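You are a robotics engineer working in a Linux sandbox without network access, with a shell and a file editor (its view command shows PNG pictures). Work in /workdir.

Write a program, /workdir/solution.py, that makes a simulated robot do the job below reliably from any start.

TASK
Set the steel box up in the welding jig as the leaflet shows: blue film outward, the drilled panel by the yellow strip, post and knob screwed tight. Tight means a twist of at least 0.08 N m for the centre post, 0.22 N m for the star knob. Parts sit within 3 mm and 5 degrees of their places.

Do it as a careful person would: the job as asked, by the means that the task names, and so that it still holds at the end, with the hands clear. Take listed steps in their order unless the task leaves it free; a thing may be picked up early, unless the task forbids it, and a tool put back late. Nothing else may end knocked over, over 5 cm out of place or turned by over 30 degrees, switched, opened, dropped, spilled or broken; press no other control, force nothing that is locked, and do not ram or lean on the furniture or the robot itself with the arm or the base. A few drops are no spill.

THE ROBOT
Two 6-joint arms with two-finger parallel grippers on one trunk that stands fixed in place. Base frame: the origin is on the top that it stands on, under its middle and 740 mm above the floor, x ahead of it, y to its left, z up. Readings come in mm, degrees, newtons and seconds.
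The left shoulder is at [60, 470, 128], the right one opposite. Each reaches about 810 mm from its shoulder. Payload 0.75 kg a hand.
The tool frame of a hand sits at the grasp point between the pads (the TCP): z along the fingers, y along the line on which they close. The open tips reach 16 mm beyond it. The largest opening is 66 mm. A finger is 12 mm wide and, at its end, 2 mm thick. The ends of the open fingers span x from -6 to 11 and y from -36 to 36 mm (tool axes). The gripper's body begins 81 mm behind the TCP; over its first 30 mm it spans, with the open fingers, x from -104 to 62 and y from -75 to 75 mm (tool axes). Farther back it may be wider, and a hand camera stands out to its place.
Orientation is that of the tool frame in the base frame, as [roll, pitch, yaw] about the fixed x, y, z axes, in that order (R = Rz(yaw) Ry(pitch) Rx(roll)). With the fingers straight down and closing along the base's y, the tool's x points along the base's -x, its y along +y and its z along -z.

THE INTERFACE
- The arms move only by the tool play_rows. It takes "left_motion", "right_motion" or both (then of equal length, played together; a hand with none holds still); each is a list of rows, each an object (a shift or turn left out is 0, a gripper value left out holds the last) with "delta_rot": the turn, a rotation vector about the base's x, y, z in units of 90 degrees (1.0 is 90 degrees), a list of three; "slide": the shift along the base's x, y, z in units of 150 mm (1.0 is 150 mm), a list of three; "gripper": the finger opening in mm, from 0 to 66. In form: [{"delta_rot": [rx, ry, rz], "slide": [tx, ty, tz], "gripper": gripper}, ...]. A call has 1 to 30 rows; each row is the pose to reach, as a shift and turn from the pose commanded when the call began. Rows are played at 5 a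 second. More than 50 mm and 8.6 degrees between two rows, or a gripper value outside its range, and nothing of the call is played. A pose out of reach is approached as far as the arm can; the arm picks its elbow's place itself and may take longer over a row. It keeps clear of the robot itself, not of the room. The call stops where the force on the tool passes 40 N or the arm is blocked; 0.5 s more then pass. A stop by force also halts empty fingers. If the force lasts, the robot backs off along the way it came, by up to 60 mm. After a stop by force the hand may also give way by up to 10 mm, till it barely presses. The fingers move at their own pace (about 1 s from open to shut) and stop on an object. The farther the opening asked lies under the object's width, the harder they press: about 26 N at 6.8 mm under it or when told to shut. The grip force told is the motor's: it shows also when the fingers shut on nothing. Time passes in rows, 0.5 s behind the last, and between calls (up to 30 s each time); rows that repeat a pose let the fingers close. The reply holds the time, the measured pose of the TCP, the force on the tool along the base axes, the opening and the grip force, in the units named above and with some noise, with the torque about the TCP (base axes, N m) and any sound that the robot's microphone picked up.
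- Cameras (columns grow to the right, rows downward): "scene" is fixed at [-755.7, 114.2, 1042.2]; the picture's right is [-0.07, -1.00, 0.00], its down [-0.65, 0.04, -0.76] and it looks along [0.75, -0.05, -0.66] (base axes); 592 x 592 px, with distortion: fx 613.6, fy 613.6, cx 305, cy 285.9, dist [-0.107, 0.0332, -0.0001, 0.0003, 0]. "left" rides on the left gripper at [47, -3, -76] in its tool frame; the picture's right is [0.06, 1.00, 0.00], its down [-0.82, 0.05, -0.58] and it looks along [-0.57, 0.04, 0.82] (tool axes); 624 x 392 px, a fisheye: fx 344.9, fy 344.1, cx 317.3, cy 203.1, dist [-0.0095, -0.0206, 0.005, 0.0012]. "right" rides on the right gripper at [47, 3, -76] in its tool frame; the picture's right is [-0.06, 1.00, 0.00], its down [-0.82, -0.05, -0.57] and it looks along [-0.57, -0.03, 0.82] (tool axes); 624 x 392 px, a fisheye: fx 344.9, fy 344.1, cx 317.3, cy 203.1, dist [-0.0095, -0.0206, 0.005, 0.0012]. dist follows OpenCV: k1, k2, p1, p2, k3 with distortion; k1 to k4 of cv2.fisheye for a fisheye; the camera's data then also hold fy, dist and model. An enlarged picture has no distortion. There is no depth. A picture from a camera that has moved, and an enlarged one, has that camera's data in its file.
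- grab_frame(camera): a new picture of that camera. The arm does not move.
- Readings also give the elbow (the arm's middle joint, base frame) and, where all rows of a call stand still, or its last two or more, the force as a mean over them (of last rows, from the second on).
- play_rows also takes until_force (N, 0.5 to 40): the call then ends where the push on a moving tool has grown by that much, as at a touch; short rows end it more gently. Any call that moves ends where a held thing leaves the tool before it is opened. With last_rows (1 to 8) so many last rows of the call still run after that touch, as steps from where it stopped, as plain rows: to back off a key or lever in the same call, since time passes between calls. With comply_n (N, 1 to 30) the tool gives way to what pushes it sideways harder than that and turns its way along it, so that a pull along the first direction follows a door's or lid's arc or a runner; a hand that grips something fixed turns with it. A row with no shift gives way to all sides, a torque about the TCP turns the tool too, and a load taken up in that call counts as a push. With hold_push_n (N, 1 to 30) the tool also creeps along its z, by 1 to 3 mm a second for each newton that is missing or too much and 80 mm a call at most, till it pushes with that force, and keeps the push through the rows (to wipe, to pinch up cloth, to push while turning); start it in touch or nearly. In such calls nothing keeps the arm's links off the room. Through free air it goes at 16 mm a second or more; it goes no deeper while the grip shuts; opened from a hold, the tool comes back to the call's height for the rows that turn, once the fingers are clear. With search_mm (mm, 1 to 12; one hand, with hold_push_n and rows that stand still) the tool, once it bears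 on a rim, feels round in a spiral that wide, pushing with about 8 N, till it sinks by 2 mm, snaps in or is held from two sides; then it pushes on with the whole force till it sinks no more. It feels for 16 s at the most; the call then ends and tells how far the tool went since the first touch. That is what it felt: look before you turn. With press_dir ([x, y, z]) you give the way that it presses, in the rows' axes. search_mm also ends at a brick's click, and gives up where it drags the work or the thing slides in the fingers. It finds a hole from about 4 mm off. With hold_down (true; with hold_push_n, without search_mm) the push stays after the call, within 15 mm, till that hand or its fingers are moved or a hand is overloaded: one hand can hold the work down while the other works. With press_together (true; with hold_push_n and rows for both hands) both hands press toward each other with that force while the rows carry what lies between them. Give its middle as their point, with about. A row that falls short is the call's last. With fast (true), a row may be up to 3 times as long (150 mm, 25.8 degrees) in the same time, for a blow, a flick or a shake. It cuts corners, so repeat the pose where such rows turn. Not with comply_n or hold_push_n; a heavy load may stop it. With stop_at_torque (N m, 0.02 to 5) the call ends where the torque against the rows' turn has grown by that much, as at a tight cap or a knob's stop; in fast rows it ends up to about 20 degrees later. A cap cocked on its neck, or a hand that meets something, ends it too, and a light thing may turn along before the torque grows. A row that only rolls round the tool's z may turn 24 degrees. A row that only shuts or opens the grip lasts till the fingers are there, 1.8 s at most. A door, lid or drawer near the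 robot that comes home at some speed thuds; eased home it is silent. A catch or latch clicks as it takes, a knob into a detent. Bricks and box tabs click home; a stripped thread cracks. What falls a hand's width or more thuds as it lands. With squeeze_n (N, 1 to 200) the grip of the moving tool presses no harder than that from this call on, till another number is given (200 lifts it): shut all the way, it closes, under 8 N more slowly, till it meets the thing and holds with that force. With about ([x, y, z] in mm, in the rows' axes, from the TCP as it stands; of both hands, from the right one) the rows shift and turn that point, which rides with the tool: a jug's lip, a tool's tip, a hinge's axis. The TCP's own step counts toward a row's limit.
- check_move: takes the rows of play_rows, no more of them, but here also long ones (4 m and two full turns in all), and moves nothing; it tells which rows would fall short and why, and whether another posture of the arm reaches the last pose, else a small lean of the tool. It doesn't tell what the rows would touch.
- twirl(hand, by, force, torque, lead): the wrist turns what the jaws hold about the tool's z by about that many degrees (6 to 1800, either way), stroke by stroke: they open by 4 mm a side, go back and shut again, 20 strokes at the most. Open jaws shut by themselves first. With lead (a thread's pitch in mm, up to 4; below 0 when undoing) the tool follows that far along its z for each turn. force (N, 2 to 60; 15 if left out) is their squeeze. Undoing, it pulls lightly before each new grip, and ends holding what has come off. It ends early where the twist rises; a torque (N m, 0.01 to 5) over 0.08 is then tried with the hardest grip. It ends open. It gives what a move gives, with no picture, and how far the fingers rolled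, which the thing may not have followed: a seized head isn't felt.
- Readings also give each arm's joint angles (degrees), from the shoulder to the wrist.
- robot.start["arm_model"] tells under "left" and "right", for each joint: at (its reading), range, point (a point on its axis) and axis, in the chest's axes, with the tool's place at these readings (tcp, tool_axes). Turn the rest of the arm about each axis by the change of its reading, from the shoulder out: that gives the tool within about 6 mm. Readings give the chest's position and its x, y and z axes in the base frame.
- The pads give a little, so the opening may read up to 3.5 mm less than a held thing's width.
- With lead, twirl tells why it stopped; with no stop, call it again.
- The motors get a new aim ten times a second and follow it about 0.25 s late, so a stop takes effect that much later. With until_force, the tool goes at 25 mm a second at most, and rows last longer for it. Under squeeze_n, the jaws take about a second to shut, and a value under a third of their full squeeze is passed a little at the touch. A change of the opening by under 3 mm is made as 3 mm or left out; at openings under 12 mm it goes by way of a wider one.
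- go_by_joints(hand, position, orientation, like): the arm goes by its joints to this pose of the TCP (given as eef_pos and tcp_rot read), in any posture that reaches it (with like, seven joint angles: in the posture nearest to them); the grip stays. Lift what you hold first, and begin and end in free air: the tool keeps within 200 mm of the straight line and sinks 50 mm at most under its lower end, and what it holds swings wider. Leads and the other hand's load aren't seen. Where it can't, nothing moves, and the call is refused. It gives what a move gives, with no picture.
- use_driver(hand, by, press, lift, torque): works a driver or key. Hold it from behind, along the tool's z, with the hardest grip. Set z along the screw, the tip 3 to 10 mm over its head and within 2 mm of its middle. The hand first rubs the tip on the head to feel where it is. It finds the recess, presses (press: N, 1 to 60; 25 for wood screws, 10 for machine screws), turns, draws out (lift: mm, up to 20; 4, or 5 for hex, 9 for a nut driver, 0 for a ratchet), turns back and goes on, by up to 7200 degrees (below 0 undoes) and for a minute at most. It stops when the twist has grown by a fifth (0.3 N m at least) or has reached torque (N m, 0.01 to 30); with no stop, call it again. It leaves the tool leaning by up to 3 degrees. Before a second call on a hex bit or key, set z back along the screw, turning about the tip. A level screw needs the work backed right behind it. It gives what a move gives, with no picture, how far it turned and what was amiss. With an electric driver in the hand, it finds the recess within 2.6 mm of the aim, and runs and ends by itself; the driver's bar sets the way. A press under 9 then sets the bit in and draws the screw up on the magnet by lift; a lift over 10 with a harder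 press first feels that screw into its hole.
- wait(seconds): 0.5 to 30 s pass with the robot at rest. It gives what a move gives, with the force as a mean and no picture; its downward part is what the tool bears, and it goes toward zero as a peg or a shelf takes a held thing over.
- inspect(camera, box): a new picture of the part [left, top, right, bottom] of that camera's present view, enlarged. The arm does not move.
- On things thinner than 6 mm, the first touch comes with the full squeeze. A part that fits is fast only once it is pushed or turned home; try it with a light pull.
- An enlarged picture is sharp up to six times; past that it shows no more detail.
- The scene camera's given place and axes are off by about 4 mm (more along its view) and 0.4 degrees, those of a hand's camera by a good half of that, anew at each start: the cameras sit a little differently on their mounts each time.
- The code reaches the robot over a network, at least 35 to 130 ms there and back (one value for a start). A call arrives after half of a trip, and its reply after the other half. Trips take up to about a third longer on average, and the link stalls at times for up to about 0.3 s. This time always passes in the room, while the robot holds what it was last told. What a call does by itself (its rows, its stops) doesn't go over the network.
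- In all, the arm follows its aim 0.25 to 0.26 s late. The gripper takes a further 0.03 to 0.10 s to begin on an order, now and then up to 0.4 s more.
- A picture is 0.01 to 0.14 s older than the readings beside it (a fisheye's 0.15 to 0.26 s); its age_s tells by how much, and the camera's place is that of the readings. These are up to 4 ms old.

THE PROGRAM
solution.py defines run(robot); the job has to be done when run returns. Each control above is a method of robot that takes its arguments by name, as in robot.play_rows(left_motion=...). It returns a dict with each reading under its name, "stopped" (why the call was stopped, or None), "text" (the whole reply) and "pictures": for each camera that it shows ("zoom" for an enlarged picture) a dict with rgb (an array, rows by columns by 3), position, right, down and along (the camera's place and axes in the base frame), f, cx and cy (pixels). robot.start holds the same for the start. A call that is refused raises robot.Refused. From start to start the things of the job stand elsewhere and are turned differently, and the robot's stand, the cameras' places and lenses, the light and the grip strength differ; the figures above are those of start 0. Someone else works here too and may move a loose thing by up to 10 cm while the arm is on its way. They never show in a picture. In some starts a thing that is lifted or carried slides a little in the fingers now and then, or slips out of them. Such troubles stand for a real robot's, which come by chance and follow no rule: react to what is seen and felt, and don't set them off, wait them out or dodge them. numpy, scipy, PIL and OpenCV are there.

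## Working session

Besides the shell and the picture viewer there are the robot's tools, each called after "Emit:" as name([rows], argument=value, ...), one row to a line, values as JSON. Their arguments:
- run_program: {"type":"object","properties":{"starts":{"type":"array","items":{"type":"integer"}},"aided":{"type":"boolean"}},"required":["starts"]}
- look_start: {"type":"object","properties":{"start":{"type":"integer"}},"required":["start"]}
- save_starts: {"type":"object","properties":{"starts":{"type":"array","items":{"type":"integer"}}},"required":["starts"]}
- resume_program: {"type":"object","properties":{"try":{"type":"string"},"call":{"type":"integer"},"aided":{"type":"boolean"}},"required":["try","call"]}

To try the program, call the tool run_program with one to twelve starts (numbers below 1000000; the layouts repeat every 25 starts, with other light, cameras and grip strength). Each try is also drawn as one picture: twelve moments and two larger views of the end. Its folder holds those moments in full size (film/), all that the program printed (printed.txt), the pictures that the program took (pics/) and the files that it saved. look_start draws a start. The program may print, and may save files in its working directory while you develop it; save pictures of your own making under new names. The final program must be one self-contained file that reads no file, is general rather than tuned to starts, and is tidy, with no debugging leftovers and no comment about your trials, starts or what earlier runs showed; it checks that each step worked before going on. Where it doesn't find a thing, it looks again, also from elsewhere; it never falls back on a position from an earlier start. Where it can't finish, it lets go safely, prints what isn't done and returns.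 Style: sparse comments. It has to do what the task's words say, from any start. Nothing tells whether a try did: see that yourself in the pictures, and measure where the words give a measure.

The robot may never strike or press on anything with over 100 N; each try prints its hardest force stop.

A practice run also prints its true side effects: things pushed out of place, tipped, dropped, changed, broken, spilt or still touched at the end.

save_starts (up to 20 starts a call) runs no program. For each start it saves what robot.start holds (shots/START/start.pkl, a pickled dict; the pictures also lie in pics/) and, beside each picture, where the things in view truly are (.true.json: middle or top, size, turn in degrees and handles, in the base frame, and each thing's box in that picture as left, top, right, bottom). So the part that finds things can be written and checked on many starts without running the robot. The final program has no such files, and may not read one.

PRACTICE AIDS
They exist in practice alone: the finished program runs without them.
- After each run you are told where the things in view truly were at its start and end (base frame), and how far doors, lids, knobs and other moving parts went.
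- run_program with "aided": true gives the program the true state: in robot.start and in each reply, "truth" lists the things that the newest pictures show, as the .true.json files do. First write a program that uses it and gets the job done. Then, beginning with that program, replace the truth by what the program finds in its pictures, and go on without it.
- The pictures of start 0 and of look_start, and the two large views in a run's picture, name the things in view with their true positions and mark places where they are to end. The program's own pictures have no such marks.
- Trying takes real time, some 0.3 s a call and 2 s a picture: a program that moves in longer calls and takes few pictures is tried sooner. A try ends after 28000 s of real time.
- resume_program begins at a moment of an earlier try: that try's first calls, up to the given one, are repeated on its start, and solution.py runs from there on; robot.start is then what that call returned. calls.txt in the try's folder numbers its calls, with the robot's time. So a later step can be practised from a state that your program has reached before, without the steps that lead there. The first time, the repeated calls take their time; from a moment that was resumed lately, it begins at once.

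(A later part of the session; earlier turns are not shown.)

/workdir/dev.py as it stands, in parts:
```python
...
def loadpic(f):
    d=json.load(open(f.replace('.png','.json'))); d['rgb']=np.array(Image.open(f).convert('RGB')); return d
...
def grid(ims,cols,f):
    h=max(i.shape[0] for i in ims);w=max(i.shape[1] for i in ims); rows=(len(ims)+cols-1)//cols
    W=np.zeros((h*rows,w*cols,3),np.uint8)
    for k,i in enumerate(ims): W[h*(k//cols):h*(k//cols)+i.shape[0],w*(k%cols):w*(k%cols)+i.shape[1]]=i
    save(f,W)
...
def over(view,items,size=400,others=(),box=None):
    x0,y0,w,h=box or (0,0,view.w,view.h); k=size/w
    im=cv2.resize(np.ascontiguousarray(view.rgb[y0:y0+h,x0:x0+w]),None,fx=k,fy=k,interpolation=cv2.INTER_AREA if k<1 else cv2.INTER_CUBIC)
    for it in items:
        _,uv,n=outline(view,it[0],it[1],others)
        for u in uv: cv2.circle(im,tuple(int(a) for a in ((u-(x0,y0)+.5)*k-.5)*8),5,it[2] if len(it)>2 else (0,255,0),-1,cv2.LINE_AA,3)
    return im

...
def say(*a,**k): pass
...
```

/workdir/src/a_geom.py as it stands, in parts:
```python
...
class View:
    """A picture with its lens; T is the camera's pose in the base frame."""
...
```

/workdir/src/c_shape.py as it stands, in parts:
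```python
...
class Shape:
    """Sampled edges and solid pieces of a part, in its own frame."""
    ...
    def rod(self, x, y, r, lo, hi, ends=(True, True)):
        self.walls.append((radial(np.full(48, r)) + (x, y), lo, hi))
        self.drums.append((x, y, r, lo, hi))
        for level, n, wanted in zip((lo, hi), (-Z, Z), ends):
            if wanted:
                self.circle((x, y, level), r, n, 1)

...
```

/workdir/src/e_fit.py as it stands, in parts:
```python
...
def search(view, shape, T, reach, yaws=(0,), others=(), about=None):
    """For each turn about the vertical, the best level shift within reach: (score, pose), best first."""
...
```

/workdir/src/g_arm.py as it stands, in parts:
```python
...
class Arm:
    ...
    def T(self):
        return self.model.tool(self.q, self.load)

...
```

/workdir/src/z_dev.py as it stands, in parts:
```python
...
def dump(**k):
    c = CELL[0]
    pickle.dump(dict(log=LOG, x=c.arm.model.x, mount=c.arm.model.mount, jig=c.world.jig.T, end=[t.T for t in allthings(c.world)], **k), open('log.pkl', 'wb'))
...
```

View /tmp/a.png

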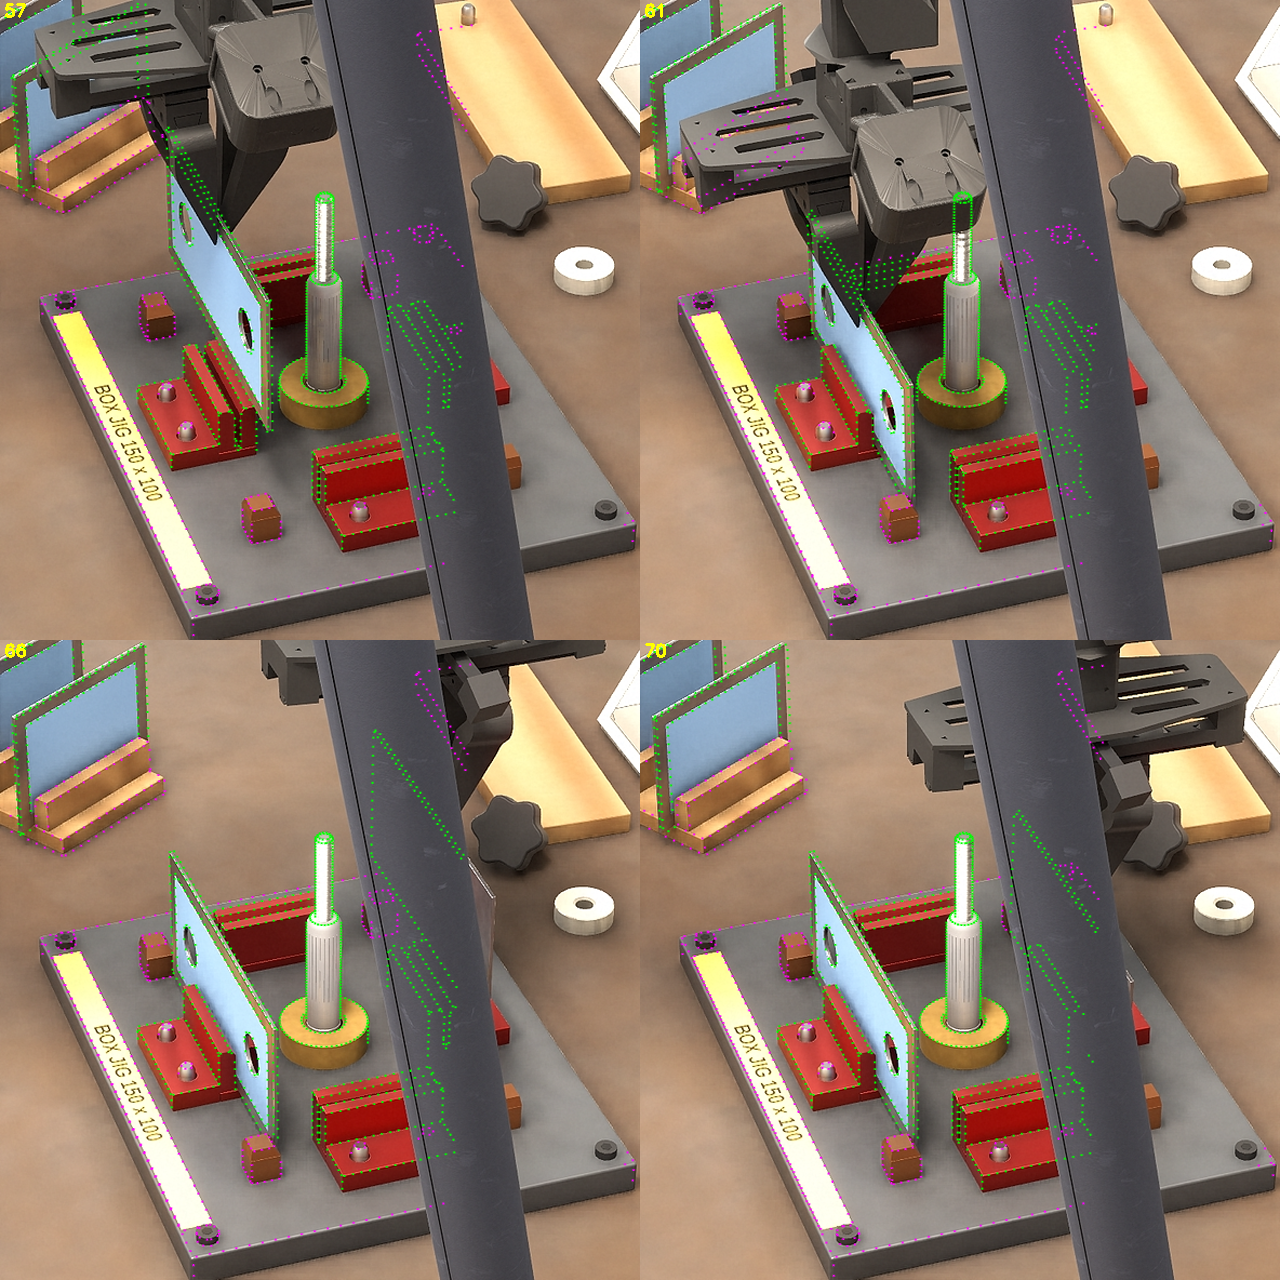

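```bash
cd /workdir; cat dev.py | head -70; cat > t90.py <<'E'
import glob,re,numpy as np
rows=[]
for d in sorted(glob.glob('runs/04[1-9]_start*')+glob.glob('runs/05*_start*')):
    try: s=open(d+'/say.txt').read().splitlines()
    except Exception: continue
    post=[l for l in s if 'TRUTH centre post' in l or 'HELD centre post' in l]
    c=None; acc=None
    for l in s:
        m=re.match(r'\s+(TRUTH|HELD) (.*) \[(\S+) (\S+) (\S+)\] y(\S+) t(\S+)',l)
        if m:
            p=np.array([float(m[3]),float(m[4])])
            if 'post' in m[2] and m[1]=='TRUTH' and 73<float(m[5])<82:
                k=np.round((p-(314.8,251.1))/35.36); c=k*35.36+(314.8,251.1)
            if m[1]=='HELD': held=(p,float(m[6]))
        if ' gripped ' in l: acc=[]; done=False
        m=re.search(r'in hand (\w+) panel (\S+) (\d+) \[(.*)\]',l)
        if m and acc is not None: acc.append((m[1],float(m[2]),int(m[3]),[float(x) for x in m[4].split()]))
        if 'at gate 23' in l and acc and not done and c is not None:
            done=True
            a=np.radians(held[1]); off=(held[0]-c)@(np.cos(a),np.sin(a))
            rows.append((d[5:],acc[0][0],off,acc))
import pickle; pickle.dump(rows,open('/tmp/rows.pkl','wb'))
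for kind in ('drilled','long','short'):
    R=[r for r in rows if r[1]==kind]
    off=np.array([r[2] for r in R]); first=np.array([r[3][0][3] for r in R]); cnt=np.array([r[3][0][2] for r in R])
    print(kind,len(R),'off rms %.2f'%np.sqrt((off**2).mean()),'first dev rms',np.sqrt((first**2).mean(0)).round(2),'median abs',np.median(abs(first),0),'count pct',np.percentile(cnt,[0,5,25,50,100]))
    for r in R:
        if abs(r[2])>1.7 or abs(r[3][0][3][0])>2.2 or r[3][0][2]<120: print('  ',r[0],'%.1f'%r[2],[(a[1],a[2],a[3][0],a[3][2],a[3][4]) for a in r[3]])
E
python3 t90.py
```

```text
import glob,json,pickle,sys,os
from PIL import Image
for _f in sorted(glob.glob('/workdir/src/[a-y]_*.py')): exec(compile(open(_f).read(),_f,'exec'))
np.set_printoptions(precision=2,suppress=True,linewidth=200)
def loadpic(f):
    d=json.load(open(f.replace('.png','.json'))); d['rgb']=np.array(Image.open(f).convert('RGB')); return d
def save(f,im): Image.fromarray(im).save(f)
def draw(view,items,scale=1,others=()):
    im=cv2.resize(view.rgb,None,fx=scale,fy=scale,interpolation=cv2.INTER_CUBIC)
    cs,_=cv2.findContours((~view.free).astype(np.uint8),cv2.RETR_LIST,cv2.CHAIN_APPROX_SIMPLE)
    cv2.drawContours(im,[(c*scale).astype(np.int32) for c in cs],-1,(0,120,255),1)
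    for it in items:
        sh,T=it[:2]; col=it[2] if len(it)>2 else (0,255,0)
        _,uv,n=outline(view,sh,T,others)
        for u in uv:
            x,y=np.round((u+0.5)*scale-0.5).astype(int); im[max(y,0):y+1+(scale>1),max(x,0):x+1+(scale>1)]=col
    return im
def grid(ims,cols,f):
    h=max(i.shape[0] for i in ims);w=max(i.shape[1] for i in ims); rows=(len(ims)+cols-1)//cols
    W=np.zeros((h*rows,w*cols,3),np.uint8)
    for k,i in enumerate(ims): W[h*(k//cols):h*(k//cols)+i.shape[0],w*(k%cols):w*(k%cols)+i.shape[1]]=i
    save(f,W)
def bundle(build,p,obs,free,iters=4,reach=2.5,sigma=(20,20,20,5,5,5),damp=2.0):
    p=dict(p)
    for it in range(iters):
        sh=build(p); alt=[build({**p,k:p[k]+1e-3}) for k in free]
        H=np.eye(len(free))*damp; g=np.zeros(len(free)); shares=[]
        for o in obs:
            v,T=o[:2]; oth=o[2] if len(o)>2 else ()
            f=refine([v],sh,T,sigma,(3,2),oth); T=o[1]=f.T; shares.append(f.share)
            P,uv,n=outline(v,sh,T,oth)
            if len(P)<10: continue
            off,st=edge_offsets(v,uv,n,reach)
            w=np.clip((st-v.grain)/(3*v.grain),0,1)*np.maximum(1-(off/(reach*1.1))**2,0)**2; k=w.argmax(1); i=np.arange(len(P)); w=w[i,k]; off=off[i,k]
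            sl=np.stack([((v.project(apply(T,P+0.05*e))-uv)*n).sum(1)/0.05 for e in np.eye(3)],1); Jp=np.hstack([sl,np.cross(P,sl)*np.pi/180])
            cols=[]
            for a in alt:
                P2,uv2,_=outline(v,a,T,oth)
                if len(P2)!=len(P) or np.abs(P2-P).max()>0.05:
                    j=((P[:,None]-P2[None])**2).sum(2).argmin(1); ok=np.abs(P2[j]-P).max(1)<0.05
                    cols.append(((uv2[j]-uv)*n).sum(1)/1e-3*ok)
                else: cols.append(((uv2-uv)*n).sum(1)/1e-3)
            Jk=np.stack(cols,1); A=Jp.T@(Jp*w[:,None])+np.diag(1/np.square(sigma)); B=Jp.T@(Jk*w[:,None]); Ai=np.linalg.inv(A)
            H+=Jk.T@(Jk*w[:,None])-B.T@Ai@B; g+=Jk.T@(w*off)-B.T@Ai@(Jp.T@(w*off))
        d=np.linalg.solve(H,g)
        for k,x in zip(free,d): p[k]+=x
        print(it,round(np.mean(shares),3),{k:round(float(p[k]),2) for k in free})
    return p
def qof(r,side='left'):
    j=r[side+'_joint angles']; g=-1 if side=='left' else 1
    return vec(g*j[0],j[1]+CRANK,j[3]-CRANK,g*j[4],j[5],g*j[6])
def mkview(e):
    T=e['T']; v=View(dict(rgb=cv2.imdecode(e['rgb'],1),position=T[:3,3],right=T[:3,0],down=T[:3,1],along=T[:3,2],f=e['f'][0],fy=e['f'][1],cx=e['c'][0],cy=e['c'][1],dist=e['dist'],model='fisheye' if e['fisheye'] else ''))
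    v.q,v.tool,v.given,v.opening,v.tag,v.t,v.e=e['q'],e['tool'],e['given'],e['opening'],e['tag'],e['t'],e; v.mask_fingers(v.tool,v.opening+1.2*(e['load']>0)); return v
def loadlog(d): return pickle.load(open(f'/workdir/runs/{d}/log.pkl','rb'))
def views(L,tag=""): return [mkview(e) for e in L['log'] if e['kind']=='view' and e['tag'].startswith(tag)]
def recal(L,vs):
    m=Calibration(vec(60,470,128)); m.x=L['x']; m.mount=L['mount']
    for v in vs:
        v.tool=m.tool(v.q,v.e['load']); v.T=v.tool@m.camera(v.given); v.mask_fingers(v.tool,v.opening)
    return vs
def over(view,items,size=400,others=(),box=None):
    x0,y0,w,h=box or (0,0,view.w,view.h); k=size/w
    im=cv2.resize(np.ascontiguousarray(view.rgb[y0:y0+h,x0:x0+w]),None,fx=k,fy=k,interpolation=cv2.INTER_AREA if k<1 else cv2.INTER_CUBIC)
    for it in items:
        _,uv,n=outline(view,it[0],it[1],others)
        for u in uv: cv2.circle(im,tuple(int(a) for a in ((u-(x0,y0)+.5)*k-.5)*8),5,it[2] if len(it)>2 else (0,255,0),-1,cv2.LINE_AA,3)
    return im

def recal(L,vs):
drilled 70 off rms 0.87 first dev rms [1.2  0.44 2.31 0.18 0.29 0.2 ] median abs [0.4 0.3 0.7 0.1 0.2 0.1] count pct [272.   282.45 337.   354.5  419.  ]
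   041_start78 2.2 [(0.91, 380, 2.0, 3.9, 0.4), (0.92, 377, -0.4, 0.2, -0.0), (0.88, 298, 0.4, -0.3, -0.7)]
   043_start52 2.9 [(0.88, 308, 1.5, 1.9, 0.4), (0.86, 298, -0.2, 0.4, -0.3), (0.9, 266, -1.0, 1.6, 0.1)]
   046_start57 2.1 [(0.93, 385, 1.5, 1.3, 0.0), (0.91, 375, -0.8, -1.3, -0.1), (0.93, 314, -0.4, -0.1, 0.1)]
   049_start101 1.9 [(0.9, 382, 1.0, 3.6, 0.2), (0.89, 378, -0.9, 0.6, -0.1), (0.91, 322, 0.1, 0.3, -0.0)]
   049_start104 -1.0 [(0.95, 332, -7.8, -0.7, 0.2), (0.92, 321, -0.4, -0.7, 0.3), (0.9, 258, 0.3, -0.2, -0.2)]
   051_start128 3.0 [(0.95, 351, 3.0, 1.2, 0.3), (0.92, 343, -1.0, -0.1, -0.1), (0.89, 259, -2.6, -2.1, -0.1)]
long 68 off rms 0.95 first dev rms [0.93 0.25 1.18 0.42 0.32 0.17] median abs [0.6 0.2 0.6 0.2 0.2 0.1] count pct [ 68.  167.1 202.  217.5 298. ]
   041_start86 -4.9 [(0.67, 192, 3.8, 0.4, -0.1), (0.9, 228, -5.5, 5.1, 0.3), (0.89, 186, -0.0, 0.3, -0.0)]
   046_start65 -2.1 [(0.9, 240, -0.2, -0.5, -0.2), (0.86, 220, 0.1, 0.1, 0.2), (0.87, 173, 0.4, -0.5, -0.2)]
   051_start128 -1.5 [(0.42, 68, -1.9, 2.0, -1.2), (0.7, 57, -0.0, -0.0, -0.0), (0.52, 76, -1.2, -4.4, 3.9), (0.7, 57, -0.0, -0.0, -0.0), (0.78, 91, 3.9, -3.6, 0.4), (0.79, 62, -0.0, -0.0, 0.0), (0.46, 72, -1.7, -1.5, 0.8), (0.78, 61, 0.0, -0.0, 0.0), (0.64, 140, -1.8, 6.3, 3.8), (0.53, 130, -0.2, 4.3, 0.7), (0.65, 119, -0.0, -0.0, -0.0), (0.49, 135, -2.1, 1.8, -0.2), (0.64, 119, -0.0, -0.0, -0.0), (0.54, 129, 7.4, 6.3, -1.3), (0.69, 83, -0.0, 0.0, -0.0), (0.52, 140, -1.5, 2.4, -1.5), (0.67, 124, 0.0, 0.0, 0.0), (0.5, 130, 0.1, 2.9, -0.6), (0.62, 115, -0.0, -0.0, -0.0), (0.68, 126, 0.0, 0.0, 0.1), (0.48, 135, -3.8, 3.9, 0.2), (0.67, 125, 0.0, 0.0, 0.1), (0.51, 135, -0.4, 4.1, -0.6), (0.64, 118, 0.0, 0.0, 0.0), (0.56, 130, 0.5, 1.3, -1.2), (0.48, 69, 1.1, 5.6, -1.2), (0.49, 92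, -0.0, 0.0, -0.0), (0.73, 121, -6.1, -1.0, 9.2), (0.76, 74, 0.0, 0.1, 0.0), (0.86, 71, -0.0, -0.0, -0.0), (0.89, 72, 0.0, 0.0, 0.0), (0.83, 70, -0.0, -0.0, -0.0), (0.76, 62, -0.0, -0.0, 0.0), (0.83, 68, -0.0, -0.0, 0.0), (0.74, 140, 0.0, 0.0, 0.0), (0.72, 135, 0.0, 0.0, 0.0), (0.6, 111, 0.0, 0.0, 0.0), (0.64, 117, 0.0, 0.0, 0.0), (0.72, 132, 0.0, 0.0, -0.0), (0.68, 127, 0.0, 0.0, -0.0), (0.69, 131, 0.0, 0.0, 0.0), (0.81, 147, -0.0, -0.0, -0.1), (0.78, 145, 0.0, 0.1, 0.1), (0.75, 138, 0.0, 0.0, 0.0), (0.59, 107, -0.0, 0.0, -0.0), (0.51, 93, -0.0, 0.0, -0.0), (0.48, 87, 0.0, 0.0, -0.0), (0.77, 68, 0.0, 0.2, -0.0), (0.57, 105, 0.0, 0.0, 0.0), (0.59, 109, 0.0, 0.0, 0.0), (0.73, 135, 0.0, 0.1, 0.0), (0.76, 139, 0.0, 0.0, 0.0), (0.68, 128, -0.0, 0.0, 0.0), (0.73, 137, 0.0, 0.0, 0.0), (0.78, 146, 0.0, 0.0, 0.0), (0.76, 140, 0.0, 0.0, 0.1), (0.62, 117, 0.0, 0.0, 0.1), (0.66, 124, 0.0, 0.0, 0.1), (0.79, 148, 0.0, 0.0, 0.1), (0.78, 145, 0.0, 0.0, 0.1), (0.76, 146, 0.0, 0.0, 0.1), (0.77, 144, 0.0, 0.0, 0.1), (0.77, 145, 0.0, 0.0, 0.0), (0.75, 138, 0.0, 0.0, 0.1), (0.61, 113, 0.0, 0.0, 0.1), (0.62, 112, 0.0, 0.0, 0.0), (0.76, 139, 0.0, 0.0, 0.0), (0.81, 146, 0.0, 0.0, 0.0), (0.7, 128, -0.0, -0.0, -0.1), (0.64, 116, 0.0, 0.0, 0.0), (0.74, 135, 0.0, 0.1, 0.0), (0.77, 143, 0.0, 0.0, 0.0), (0.64, 116, 0.0, 0.1, 0.0), (0.59, 108, 0.0, 0.1, 0.0), (0.72, 133, 0.0, 0.0, 0.0), (0.71, 129, 0.0, 0.0, 0.0), (0.8, 144, 0.0, 0.0, 0.0), (0.66, 120, 0.0, 0.0, -0.0), (0.69, 95, 0.0, 0.2, 0.0), (0.58, 106, 0.0, -0.0, 0.0), (0.61, 110, 0.0, 0.0, 0.0), (0.74, 134, 0.0, 0.0, -0.0), (0.67, 122, 0.0, 0.0, 0.0), (0.79, 146, 0.0, 0.0, 0.0), (0.75, 141, 0.0, 0.0, 0.0), (0.79, 148, 0.0, 0.1, 0.0), (0.73, 135, 0.0, 0.1, 0.0), (0.54, 99, 0.0, 0.1, 0.0), (0.52, 94, 0.0, 0.1, 0.0), (0.59, 105, 0.0, 0.0, 0.0), (0.73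, 99, 0.1, 0.3, 0.0), (0.51, 94, 0.0, 0.0, 0.0), (0.56, 100, 0.0, 0.0, 0.0), (0.75, 136, 0.0, 0.0, -0.0), (0.66, 125, 0.0, 0.0, -0.0)]
short 135 off rms 0.75 first dev rms [0.57 0.23 1.39 0.49 0.26 0.19] median abs [0.4 0.1 0.6 0.4 0.2 0.1] count pct [144.  158.7 186.  226.  307. ]
   043_start91 2.0 [(0.9, 196, 0.0, -0.4, -0.4), (0.89, 148, -0.9, -0.1, 0.4), (0.94, 87, 0.6, 0.3, -0.1)]
   047_start71 -2.3 [(0.81, 228, 0.7, -0.5, 0.2), (0.93, 241, -0.5, 0.4, -0.1), (0.88, 167, 0.2, -0.7, -0.0)]
```

```bash
cd /workdir; sed -n 70,200p dev.py; cat > t91.py <<'E'
from dev import *
ims=[]
for d in ['051_start128','051_start120','051_start122','049_start104','043_start52','041_start86']:
    f=sorted(glob.glob('runs/%s/pics/*scene.png'%d))[1 if 0 else 0]
    v=View(loadpic(f)); print(d,f,v.T[:3,3])
    s=Shape(6); s.rod(0,0,20,100,1100)
    ims.append(over(v,[(s,np.eye(4))],size=420))
grid(ims,3,'/tmp/a.png')
E
python3 t91.py
```

```text
def recal(L,vs):
    if 'newx' not in L:
        m=Calibration(vec(60,470,128)); m.mount=L['mount']; m.origin=shifted(L['jig'],Z*(FEET-L['jig'][2,3])); m.x=L['x'].copy(); m.x[30:]=0
        if L['jig'][2,3]<1:
            jig=make_jig()
            for v in views(L,'calib')[3:]+views(L,'survey'):
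                f=refine([v],jig,L['jig'],LOOSE,(8,6,4,3,2))
                if f.share>.68 and f.count>150: m.learn(v.q,0,v,f)
        L['newx']=m
    m=L['newx']
    for v in vs:
        v.tool=m.tool(v.q,v.e['load']); v.T=v.tool@m.camera(v.given); v.mask_fingers(v.tool,v.opening)
    return vs

def say(*a,**k): pass
def keep(*a,**k): pass
import types
def world_at(L,e,key='after'):
    w=World(vec(60,470,128))
    for t,T in zip([w.jig,w.leaflet,w.rack,w.board]+w.parts,e.get(key) or e['before']): t.T=T
    return w
def getview(L,n):
    e=[e for e in L['log'] if e['kind']=='view'][n]
    if e['tool'] is not None: return mkview(e)
    T=e['T']; v=View(dict(rgb=cv2.imdecode(e['rgb'],1),position=T[:3,3],right=T[:3,0],down=T[:3,1],along=T[:3,2],f=e['f'][0],fy=e['f'][1],cx=e['c'][0],cy=e['c'][1],dist=e['dist'])); v.e=e; return v
def showviews(d,ns,size=624,cols=2,plain=False,box=None):
    L=loadlog(d); ims=[]
    for n in ns:
        v=getview(L,n); w=world_at(L,v.e); bx=box or (0,0,v.w,v.h); k=size/bx[2]
        im=over(v,[],size,box=bx)
        if not plain:
          for t in w.known(w.trunk):
            _,uv,_=outline(v,t.shape,t.T,w.screens(t))
            for u in uv[::2]: cv2.circle(im,tuple(int(a) for a in ((u-bx[:2]+.5)*k-.5)*8),4,(0,255,0) if isinstance(t,Part) else (255,0,255),-1,cv2.LINE_AA,3)
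        cv2.putText(im,str(n),(4,16),0,.55,(255,255,0),2); ims.append(im)
    grid(ims,cols,'/tmp/a.png')
TAG=['']
def goodbad(v,shape,T,size,box,others=()):
    im=over(v,[],size,box=box); k=size/box[2]
    P,uv,n=outline(v,shape,T,others); off,st=edge_offsets(v,uv,n,2)
    near=max(1.1,0.3*v.f[0]/norm(T[:3,3]-v.T[:3,3]))
    ok=((np.abs(off)<near)&(st>v.grain*1.5)).any(1)
    for u,g in zip(uv,ok): cv2.circle(im,tuple(int(a) for a in ((u-box[:2]+.5)*k-.5)*8),12,(0,255,0) if g else (0,200,255),-1,cv2.LINE_AA,3)
    return im
def heldview(d,n):
    L=loadlog(d); v=getview(L,n); w=world_at(L,v.e); return v,w,w.parts[v.e['held']]
def wrap(a, period=360.0): return (a + period / 2) % period - period / 2
051_start128 runs/051_start128/pics/000_scene.png [-812.6 -318.1  913.1]
051_start120 runs/051_start120/pics/000_scene.png [-474.8  165.6  931. ]
051_start122 runs/051_start122/pics/000_scene.png [ 704.  1492.6  912.7]
049_start104 runs/049_start104/pics/000_scene.png [-342.    88.8  892.5]
043_start52 runs/043_start52/pics/000_scene.png [439.3 932.7 951.1]
041_start86 runs/041_start86/pics/000_scene.png [ 799.5 1236.2 1090.7]
```

View /tmp/a.png

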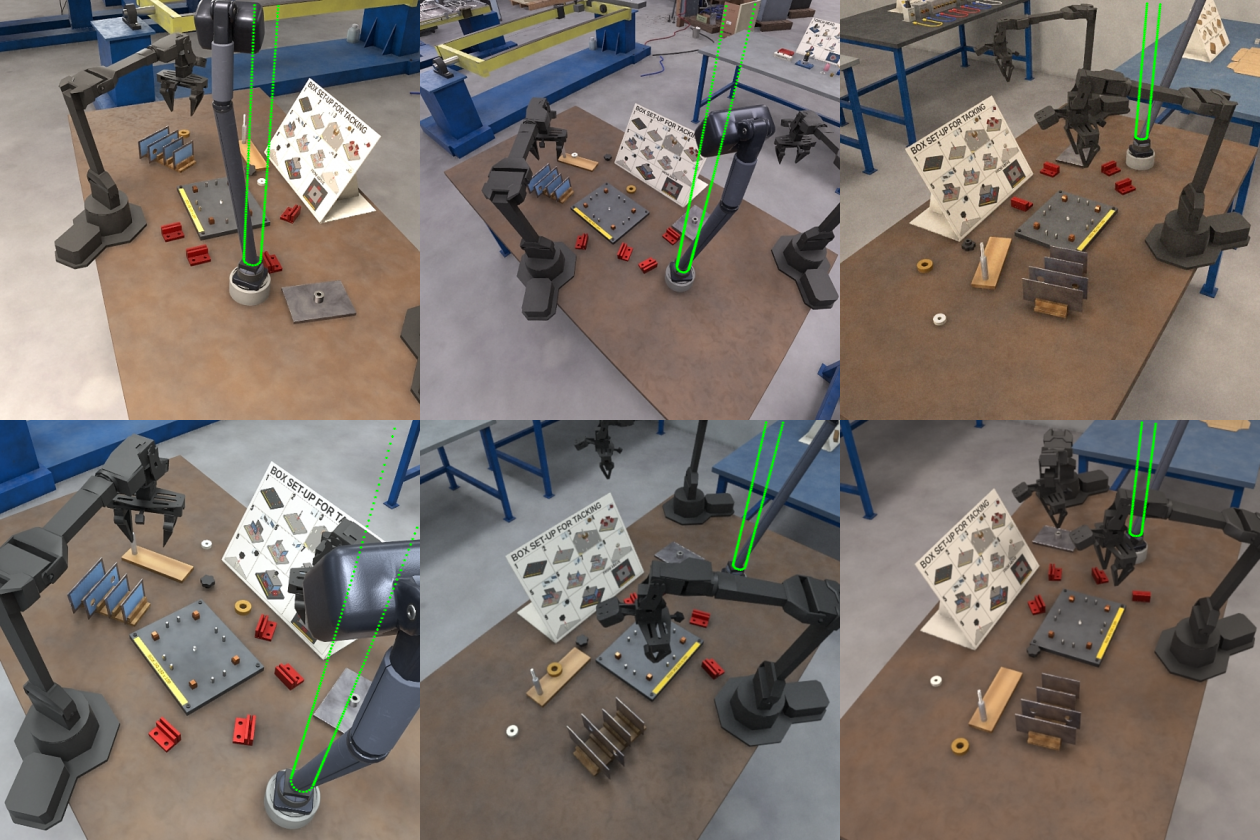

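```bash
cd /workdir; ls; wc -l src/*.py; diff -r src backups/14 && echo same; cat src/k_eyes.py
```

```text
backups
build.py
calfit.py
dev.py
e1.py
e2.py
ed.py
exp1.py
exp2.py
exp3.py
exp4.py
exp5.py
exp6.py
exp7.py
exp_lib.py
explore_lib.py
hv.py
jigfit.py
jigobs2.pkl
lg.py
lint.py
mkresume.py
mont.py
mv.py
pics
resume_part.py
runs
shots
sights.pkl
solution.py
src
start0
sv.py
t1.py
t10.py
t11.py
t12.py
t13.py
t14.py
t15.py
t16.py
t17.py
t18.py
t19.py
t2.py
t20.py
t21.py
t22.py
t23.py
t24.py
t25.py
t26.py
t27.py
t28.py
t29.py
t3.py
t30.py
t31.py
t32.py
t33.py
t34.py
t35.py
t36.py
t37.py
t38.py
t39.py
t4.py
t40.py
t41.py
t42.py
t43.py
t44.py
t45.py
t46.py
t47.py
t48.py
t49.py
t5.py
t50.py
t51.py
t52.py
t53.py
t54.py
t55.py
t56.py
t57.py
t58.py
t59.py
t6.py
t60.py
t61.py
t62.py
t63.py
t64.py
t65.py
t66.py
t67.py
t68.py
t69.py
t7.py
t70.py
t71.py
t72.py
t73.py
t74.py
t75.py
t76.py
t77.py
t78.py
t79.py
t8.py
t80.py
t81.py
t82.py
t83.py
t84.py
t85.py
t86.py
t87.py
t88.py
t89.py
t9.py
t90.py
t91.py
tab.py
   204 src/a_geom.py
    41 src/b_kin.py
   124 src/c_shape.py
   138 src/d_parts.py
   117 src/d_things.py
   173 src/e_fit.py
    89 src/f_calib.py
   249 src/g_arm.py
   338 src/h_find.py
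   225 src/i_world.py
   173 src/j_plan.py
   304 src/k_eyes.py
   229 src/l_hands.py
   237 src/m_job.py
    78 src/z_dev.py
  2719 total
same


def aimed(point, distance, R, given):
    """The tool's pose with these axes at which a point shows clear of the fingers."""
    sight = R @ rot(Y * -15) @ Z
    return pose(point - distance * sight - R @ given[:3, 3], R)


class Scout:
    """Moves the arm about and keeps the knowledge of the table up to date."""

    HIGH = 305.0
    TOUR = ((5, 400), (0, 600), (-22, 600), (-45, 470), (-72, 580), (-68, 380), (-95, 520), (-92, 270))

    def __init__(self, robot, side, world=None):
        self.robot = robot
        self.arm = Arm(robot, side)
        self.world = world or World(self.arm.shoulder)
        self.held, self.G = None, None

    def balls(self, opening=None):
        balls = hand_points(max(self.arm.opening, opening or 0))
        if self.held:
            balls = np.vstack([balls, with_radius(apply(inv(self.G), self.held.skin), 0)])
        return balls

    def go(self, T, grip=None, beyond=()):
        """Go to a pose by a free way; False if there is none, or the robot would not go on beyond it."""
        arm = self.arm
        way = route(arm, self.world.obstacles(self.held), arm.q, arm.joints(T), self.balls(grip))
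        say('no way' if way is None else 'go %d' % len(way))  #dev
        if way is None or not arm.allows(way + [arm.joints(U) for U in beyond]):
            return False
        arm.sweep(way, grip)
        return True

    def screens(self, *skip):
        if self.held:
            self.held.T = self.arm.T @ inv(self.G)
        return self.world.screens(*skip)

    def stand_aside(self):
        """Take the hand up and turn the arm to point straight ahead, out of the other one's way."""
        arm = self.arm
        if abs(arm.q[0]) > 20:
            w = (arm.read[:3, 3] - arm.shoulder) * (1, 1, 0)
            q = backward(shifted(arm.read, unit(w) * min(0, 380 - norm(w)) + Z * (330 - arm.read[2, 3])), arm.shoulder)
            arm.sweep([q, q * (0, 1, 1, 1, 1, 0)])

    def park(self):
        if not self.go(pose(self.arm.afield(0, 330) + Z * self.HIGH, downward(0))):
            self.stand_aside()

    def overhead(self, point, yaw, tilt=0.0, toward=0.0):
        """The pose above everything from which a point of the table shows; None where the arm cannot take it."""
        arm = self.arm
        R = downward(yaw, tilt, toward)
        T = aimed(point, 0, R, arm.lens.given)
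        sight = R @ rot(Y * -15) @ Z
        T = shifted(T, sight * (self.HIGH - T[2, 3]) / sight[2])
        if arm.slack(arm.model.joints(T, 0)) > 3 and self.world.obstacles().around(T, self.balls()) > 20:
            return T
        return None

    def view_from_above(self, point, turn=0):
        bearing, mirror = heading(point - self.arm.shoulder), self.arm.mirror
        for tilt in (0, 10, 20, 30, 40):
            for side in (0, -30, -60, 180) if tilt else (0,):
                T = self.overhead(point, bearing + turn + side % -180 * mirror, tilt, bearing + side * mirror)
                if T is not None and self.go(T, 66):
                    return [self.arm.look()]
        return []

    def tour(self, turn=0):
        views = []
        for bearing, distance in self.TOUR:
            views += self.view_from_above(self.arm.afield(bearing, distance), turn)
        return views

    def fit_stack(self, view, base, start, sigma, reaches):
        """Fit the jig or the rack, together with the parts in it."""
        return refine([view], self.world.group(base), start, sigma, reaches, self.screens(*self.world.stack(base)))

    def get_bearings(self):
        """Find the jig, calibrate the hand by it, and look for everything else on the table."""
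        arm, jig = self.arm, self.world.jig
        arm.fix_aim()
        arm.sweep([arm.joints(raised(arm.T, self.HIGH, arm.shoulder))], 66)
        self.scene = View(self.robot.grab_frame(camera="scene")["pictures"]["scene"])
        seen = find_jig(self.scene, jig.shape)
        arm.look()
        jig.T = levelled(self.seek_jig() if seen is None else seen, FEET)
        views = self.calibrate()
        for view in self.tour():
            self.learn(view, 24)
            views.append(view)
        for view in views:
            view.tool = arm.model.tool(view.q, 0)
            view.T = view.tool @ arm.model.camera(view.given)
        self.scene_fix = np.eye(4) if seen is None else jig.T @ inv(seen)
        self.scene.T = self.scene_fix @ self.scene.T
        self.take_stock(views)

    def seek_jig(self):
        for turn, bearing in itertools.product((0, 70), (-45, -15, -75)):
            for view in self.view_from_above(self.arm.afield(bearing, 300), turn):
                T = find_jig(view, self.world.jig.shape)
                if T is not None:
                    return T
        raise Trouble("the jig is not to be found")

    def calibrate(self):
        """Learn from sights of the jig and of the fingertips how the hand and its camera truly stand."""
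        arm, jig = self.arm, self.world.jig
        arm.fix_aim()
        arm.look()
        arm.model.origin = jig.T
        out, views = heading(jig.centre - arm.shoulder), []
        for yaw, tilt, toward in ((0, 0, 0), (80, 0, 0), (160, 15, 0), (90, 20, 90), (0, 20, -60),
                                  (-80, 15, 0), (-160, 0, 0), (-90, 20, -90), (0, 20, 0)):
            tilts = [rz(toward) @ X * tilt + X * more for more in (0, 10, 20, 30, 40, 50)]
            poses = (self.overhead(jig.T[:3, 3], out + yaw, norm(t), out + heading(t)) for t in tilts)
            if not any(T is not None and self.go(T, 66) for T in poses):
                continue
            if not arm.model.mount.any():
                arm.grip(35)
                close = arm.look(apply(arm.T, Z * TIPS), 40)
                tips = find_fingertips(close, arm.opening)
                arm.model.mount -= deviation(tips.T, close.tool)[:3] * (tips.share > 0.8)
                arm.grip(66)
            views.append(arm.look())
            self.learn(views[-1], 70 if len(arm.model.sights) < 3 else 24)
        if not arm.model.ready:
            raise Trouble("the hand's camera does not show the jig and the fingers well enough")
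        arm.warmth = float(np.median([view.table_warmth() for view in views]))
        for view in views:
            view.warmth = arm.warmth
        return views

    def learn(self, view, reach):
        """Fit the jig to a picture in which it may lie so many pixels off, and correct the arm's model by it."""
        w, jig, tries = self.world, self.world.jig, []
        for yaw in np.arange(-(reach // 20), reach // 20 + 1) * 2.0:
            T = turned(jig.T, rz(yaw))
            score, start, end = best_shift(view, w.group(jig), T, reach, self.screens(*w.stack(jig)), 2.7)
            tries.append((score, swing(view, T, start, end)))
        fit = best(self.fit_stack(view, jig, T, LOOSE, (6, 6, 4, 3, 2)) for T in likeliest(tries, 2))
        say('learn', round(fit.share, 2), fit.count)  #dev
        if fit.share > 0.66 and fit.count > 150:
            self.arm.model.learn(view.q, 0, view, fit)
            w.rebase(self.arm.model.jig())

    def take_stock(self, views):
        """Find in these pictures whatever has no known place."""
        w = self.world
        if w.leaflet.T is None:
            w.leaflet.T = levelled(find_leaflet(views, w.leaflet.shape, w.jig.centre).T)
        if w.rack.T is None:
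            w.rack.T = find_rack(views, w)
        panels = [p for p in w.panels if p.T is None]
        if panels and w.rack.T is not None:
            if any(p.last is not None for p in panels):
                self.follow_rack(clearest(views, w.rack, w.rack.T, [], 3))
            sort_panels(views, panels, w)
        for group in ([w.board], w.blocks, [w.post], [w.ring], [w.cover], [w.washer], [w.knob]):
            if group == [w.post] and w.post.T is None and w.board.T is not None:
                w.post.T = find_on_peg(views, w.post, w)
            if group == [w.post] and w.post.T is None and w.post.last is not None:
                w.post.T = find_on_jig(views, w.post, w)
            lost = [t for t in group if t.T is None]
            if lost:
                for thing, T in zip(lost, find_things(views, lost[0], w, len(lost))):
                    thing.T = T
                    say('found', thing)  #dev
        w.ground += [t.centre[:2] for t in w.known()]

    def views_round(self, point):
        return [view for turn in (0, 80, -80) for view in self.view_from_above(point * (1, 1, 0), turn)]

    def seek(self, part):
        """Look for a part round its last place, then everywhere."""
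        if part.last is not None:
            self.take_stock(self.views_round(part.last[:3, 3]))
        for turn in (0, 70):
            if part.T is None:
                self.take_stock(self.tour(turn) + self.view_from_above(self.world.jig.centre, turn))
                part.not_at = []
        if part.T is None:
            raise Trouble("the %s is not to be found" % part.name)

    def look_closely(self, part, turn):
        """Review a part from as near as the arm and its neighbours allow."""
        arm, bearing = self.arm, heading(part.centre - self.arm.shoulder)
        for side, distance, tilt, yaw in itertools.product((0, -45, 45), (160, 220), (0, 15, 30, 45), (turn, 0)):
            T = aimed(part.centre, distance, downward(bearing + side + yaw, tilt, bearing + side), arm.lens.given)
            hidden = screened(apply(part.T, part.skin), apply(T, arm.lens.given[:3, 3]), self.screens(part), -1).mean()
            if ((hidden < 0.3 or part.base) and arm.slack(arm.model.joints(T, 0)) > 2
                    and self.world.obstacles().around(T, self.balls(66)) > 20 and self.go(T, 66)):
                self.review(arm.look(), part)
                return

    def follow_rack(self, views, reach=110, yaws=range(-30, 31, 3)):
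        """Find the rack again near its last place; False if it does not show there."""
        w = self.world
        others = self.screens(*w.stack(w.rack))
        fit = best(self.fit_stack(view, w.rack, T, (5, 5, 1, 0.2, 0.2, 3), (8, 6, 4, 3, 2)) for view in views
                   for T in [w.rack.T] + likeliest(search(view, w.group(w.rack), w.rack.T, reach, yaws, others), 2))
        say('rack', round(fit.share, 2), fit.count, deviation(fit.T, w.rack.T))  #dev
        if fit.share > 0.55:
            w.move(w.rack, fit.T)
        return fit.share > 0.55

    def review(self, view, part):
        """Bring a part and its neighbours up to date from a close picture; False if the part is not there."""
        w = self.world
        if part.base is w.rack and not self.follow_rack([view], 10, (0,)):
            self.follow_rack(self.views_round(w.rack.centre))
            return False
        gone = []
        for thing in [part] + w.known(part, w.trunk, w.jig, w.rack):
            others = self.screens(thing)
            visible = shown(view, thing, thing.T, others)[1]
            beside = norm(thing.centre - part.centre) <= thing.radius + 150
            if thing is not part and (thing.base or not beside or visible < 0.3):
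                continue
            if thing in w.panels:
                fit = polish_standing(view, thing, others)
            else:
                levels = w.levels(thing.centre, thing)
                if thing in w.parts and abs(thing.askew(thing.T)) > 3:
                    fit = polish_propped(view, thing, thing.T, others, levels)
                else:
                    shift = to_ground(view, thing, thing.T, levels)
                    fit = polish(view, thing, shifted(thing.T, shift * (norm(shift) < 6)), others)
                    fit = grounded(view, thing, fit, levels, others)
                if thing is part and (fit.share < 0.85 or part in (w.ring, w.washer, w.knob)):
                    fresh = fit_anew(view, part, levels, others)
                    fit = fresh if fresh.score > fit.score + 0.08 * fit.count else fit
            say('review', thing, round(fit.share, 2), fit.count, deviation(fit.T, thing.T))  #dev
            least = 0.46 if thing in (w.post, w.knob) else 0.62
            if fit.share > least and (thing is part or gap(fit.T, thing.T)[0] < 20):
                thing.T = fit.T if thing in w.parts else levelled(fit.T, fit.T[2, 3])
            elif thing is part or thing is not w.leaflet and fit.share < 0.25 and visible > 0.45:
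                gone.append(thing)
        for thing in gone:
            thing.not_at.append(thing.centre)
            w.lose(thing)
        if gone and part not in w.panels:
            self.take_stock([view])
        return part not in gone

    def anchor(self, view, base):
        """Refit the jig or the rack to a picture, which takes up what the arm's model misses in this posture."""
        start = self.arm.model.jig() if base is self.world.jig else base.T
        fit = self.fit_stack(view, base, start, (0.7, 0.7, 0.7, 0.1, 0.1, 0.2), (5, 4, 3, 2))
        say('anchor', round(fit.share, 2), fit.count, deviation(fit.T, start))  #dev
        if fit.share > 0.6 and fit.count > 80 and gap(fit.T, start)[0] < 3.5:
            self.world.move(base, fit.T)

    def from_afar(self):
        """An enlarged picture of the jig from the fixed camera, if it shows enough of it."""
        jig = self.world.jig
        c = self.scene.project(jig.centre + Z * 45)
        half = 150 * self.scene.f[0] / norm(jig.centre - self.scene.T[:3, 3])
        c = np.clip(c, half, vec(self.scene.w, self.scene.h) - half - 1)
        box = [int(v) for v in (*(c - half), *(c + half))]
        view = View(self.robot.inspect(camera="scene", box=box)["pictures"]["zoom"])
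        view.T = self.scene_fix @ view.T
        view.screens = [(make_hand(self.arm.opening), self.arm.T)]
        fit = self.fit_stack(view, jig, jig.T, (3, 3, 3, 0.2, 0.2, 0.2), (8, 6, 4, 3, 2))
        view.T = jig.T @ inv(fit.T) @ view.T
        keep(view, 'afar')  #dev
        say('afar', round(fit.share, 2), fit.count, deviation(fit.T, jig.T))  #dev
        return [view] if fit.share > 0.5 else []

    def fit_in_hand(self, views, least=0.55):
        """Measure how the part sits in the fingers; False if it does not show there."""
        part, tool = self.held, self.arm.T
        others = self.screens(part)

        def fitted(reaches, sliding, turning, x=0, z=0, turn=0, roll=0):
            T = tool @ pose((x, 0, z + 8), rot(Y * turn + X * roll)) @ pose(Z * -8) @ inv(self.G)
            return refine(views, part.shape, T, (sliding, 0.6, sliding, 1.5, turning, 1.5), reaches, others, tool)

        def worth(fit):
            """The farther the part would have slid and turned, the better it has to match."""
            off = deviation(fit.T @ self.G, tool)
            return fit.score - fit.count * (0.012 * norm(off[:3]) + 0.02 * abs(off[4]))

        near, far = (5, 4, 3, 2), (16, 11, 7, 4, 3, 2)
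        rolls = (0, -0.8, 0.8, -1.6, 1.6) if part is self.world.post else (0,)
        fit = best(fitted(near, *((0.2, 0.25) if len(views) == 1 else (3, 4)), roll=roll) for roll in rolls)
        # A panel shows the hand's camera little more than its edge, too little to tell a slide by.
        edge_on = part in self.world.panels and len(views) == 1
        for tries in (itertools.product((near, far), (3,), (0.25, 4)),
                      itertools.product((far,), (3,), (4,), (0, -4, 4), (0, 5), (0, -7, 7, -18, 18))):
            if fit.share < 0.88 and not edge_on:
                slid = max((fitted(*t) for t in tries), key=worth)
                fit = slid if worth(slid) > worth(fit) + 0.1 * slid.count and slid.count > 0.9 * fit.count else fit
        say('in hand', part.name, round(fit.share, 2), fit.count, deviation(fit.T @ self.G, tool))  #dev
        shows = fit.share > min(least, part.shows)
        if shows:
            self.G = inv(fit.T) @ tool
        return shows
```

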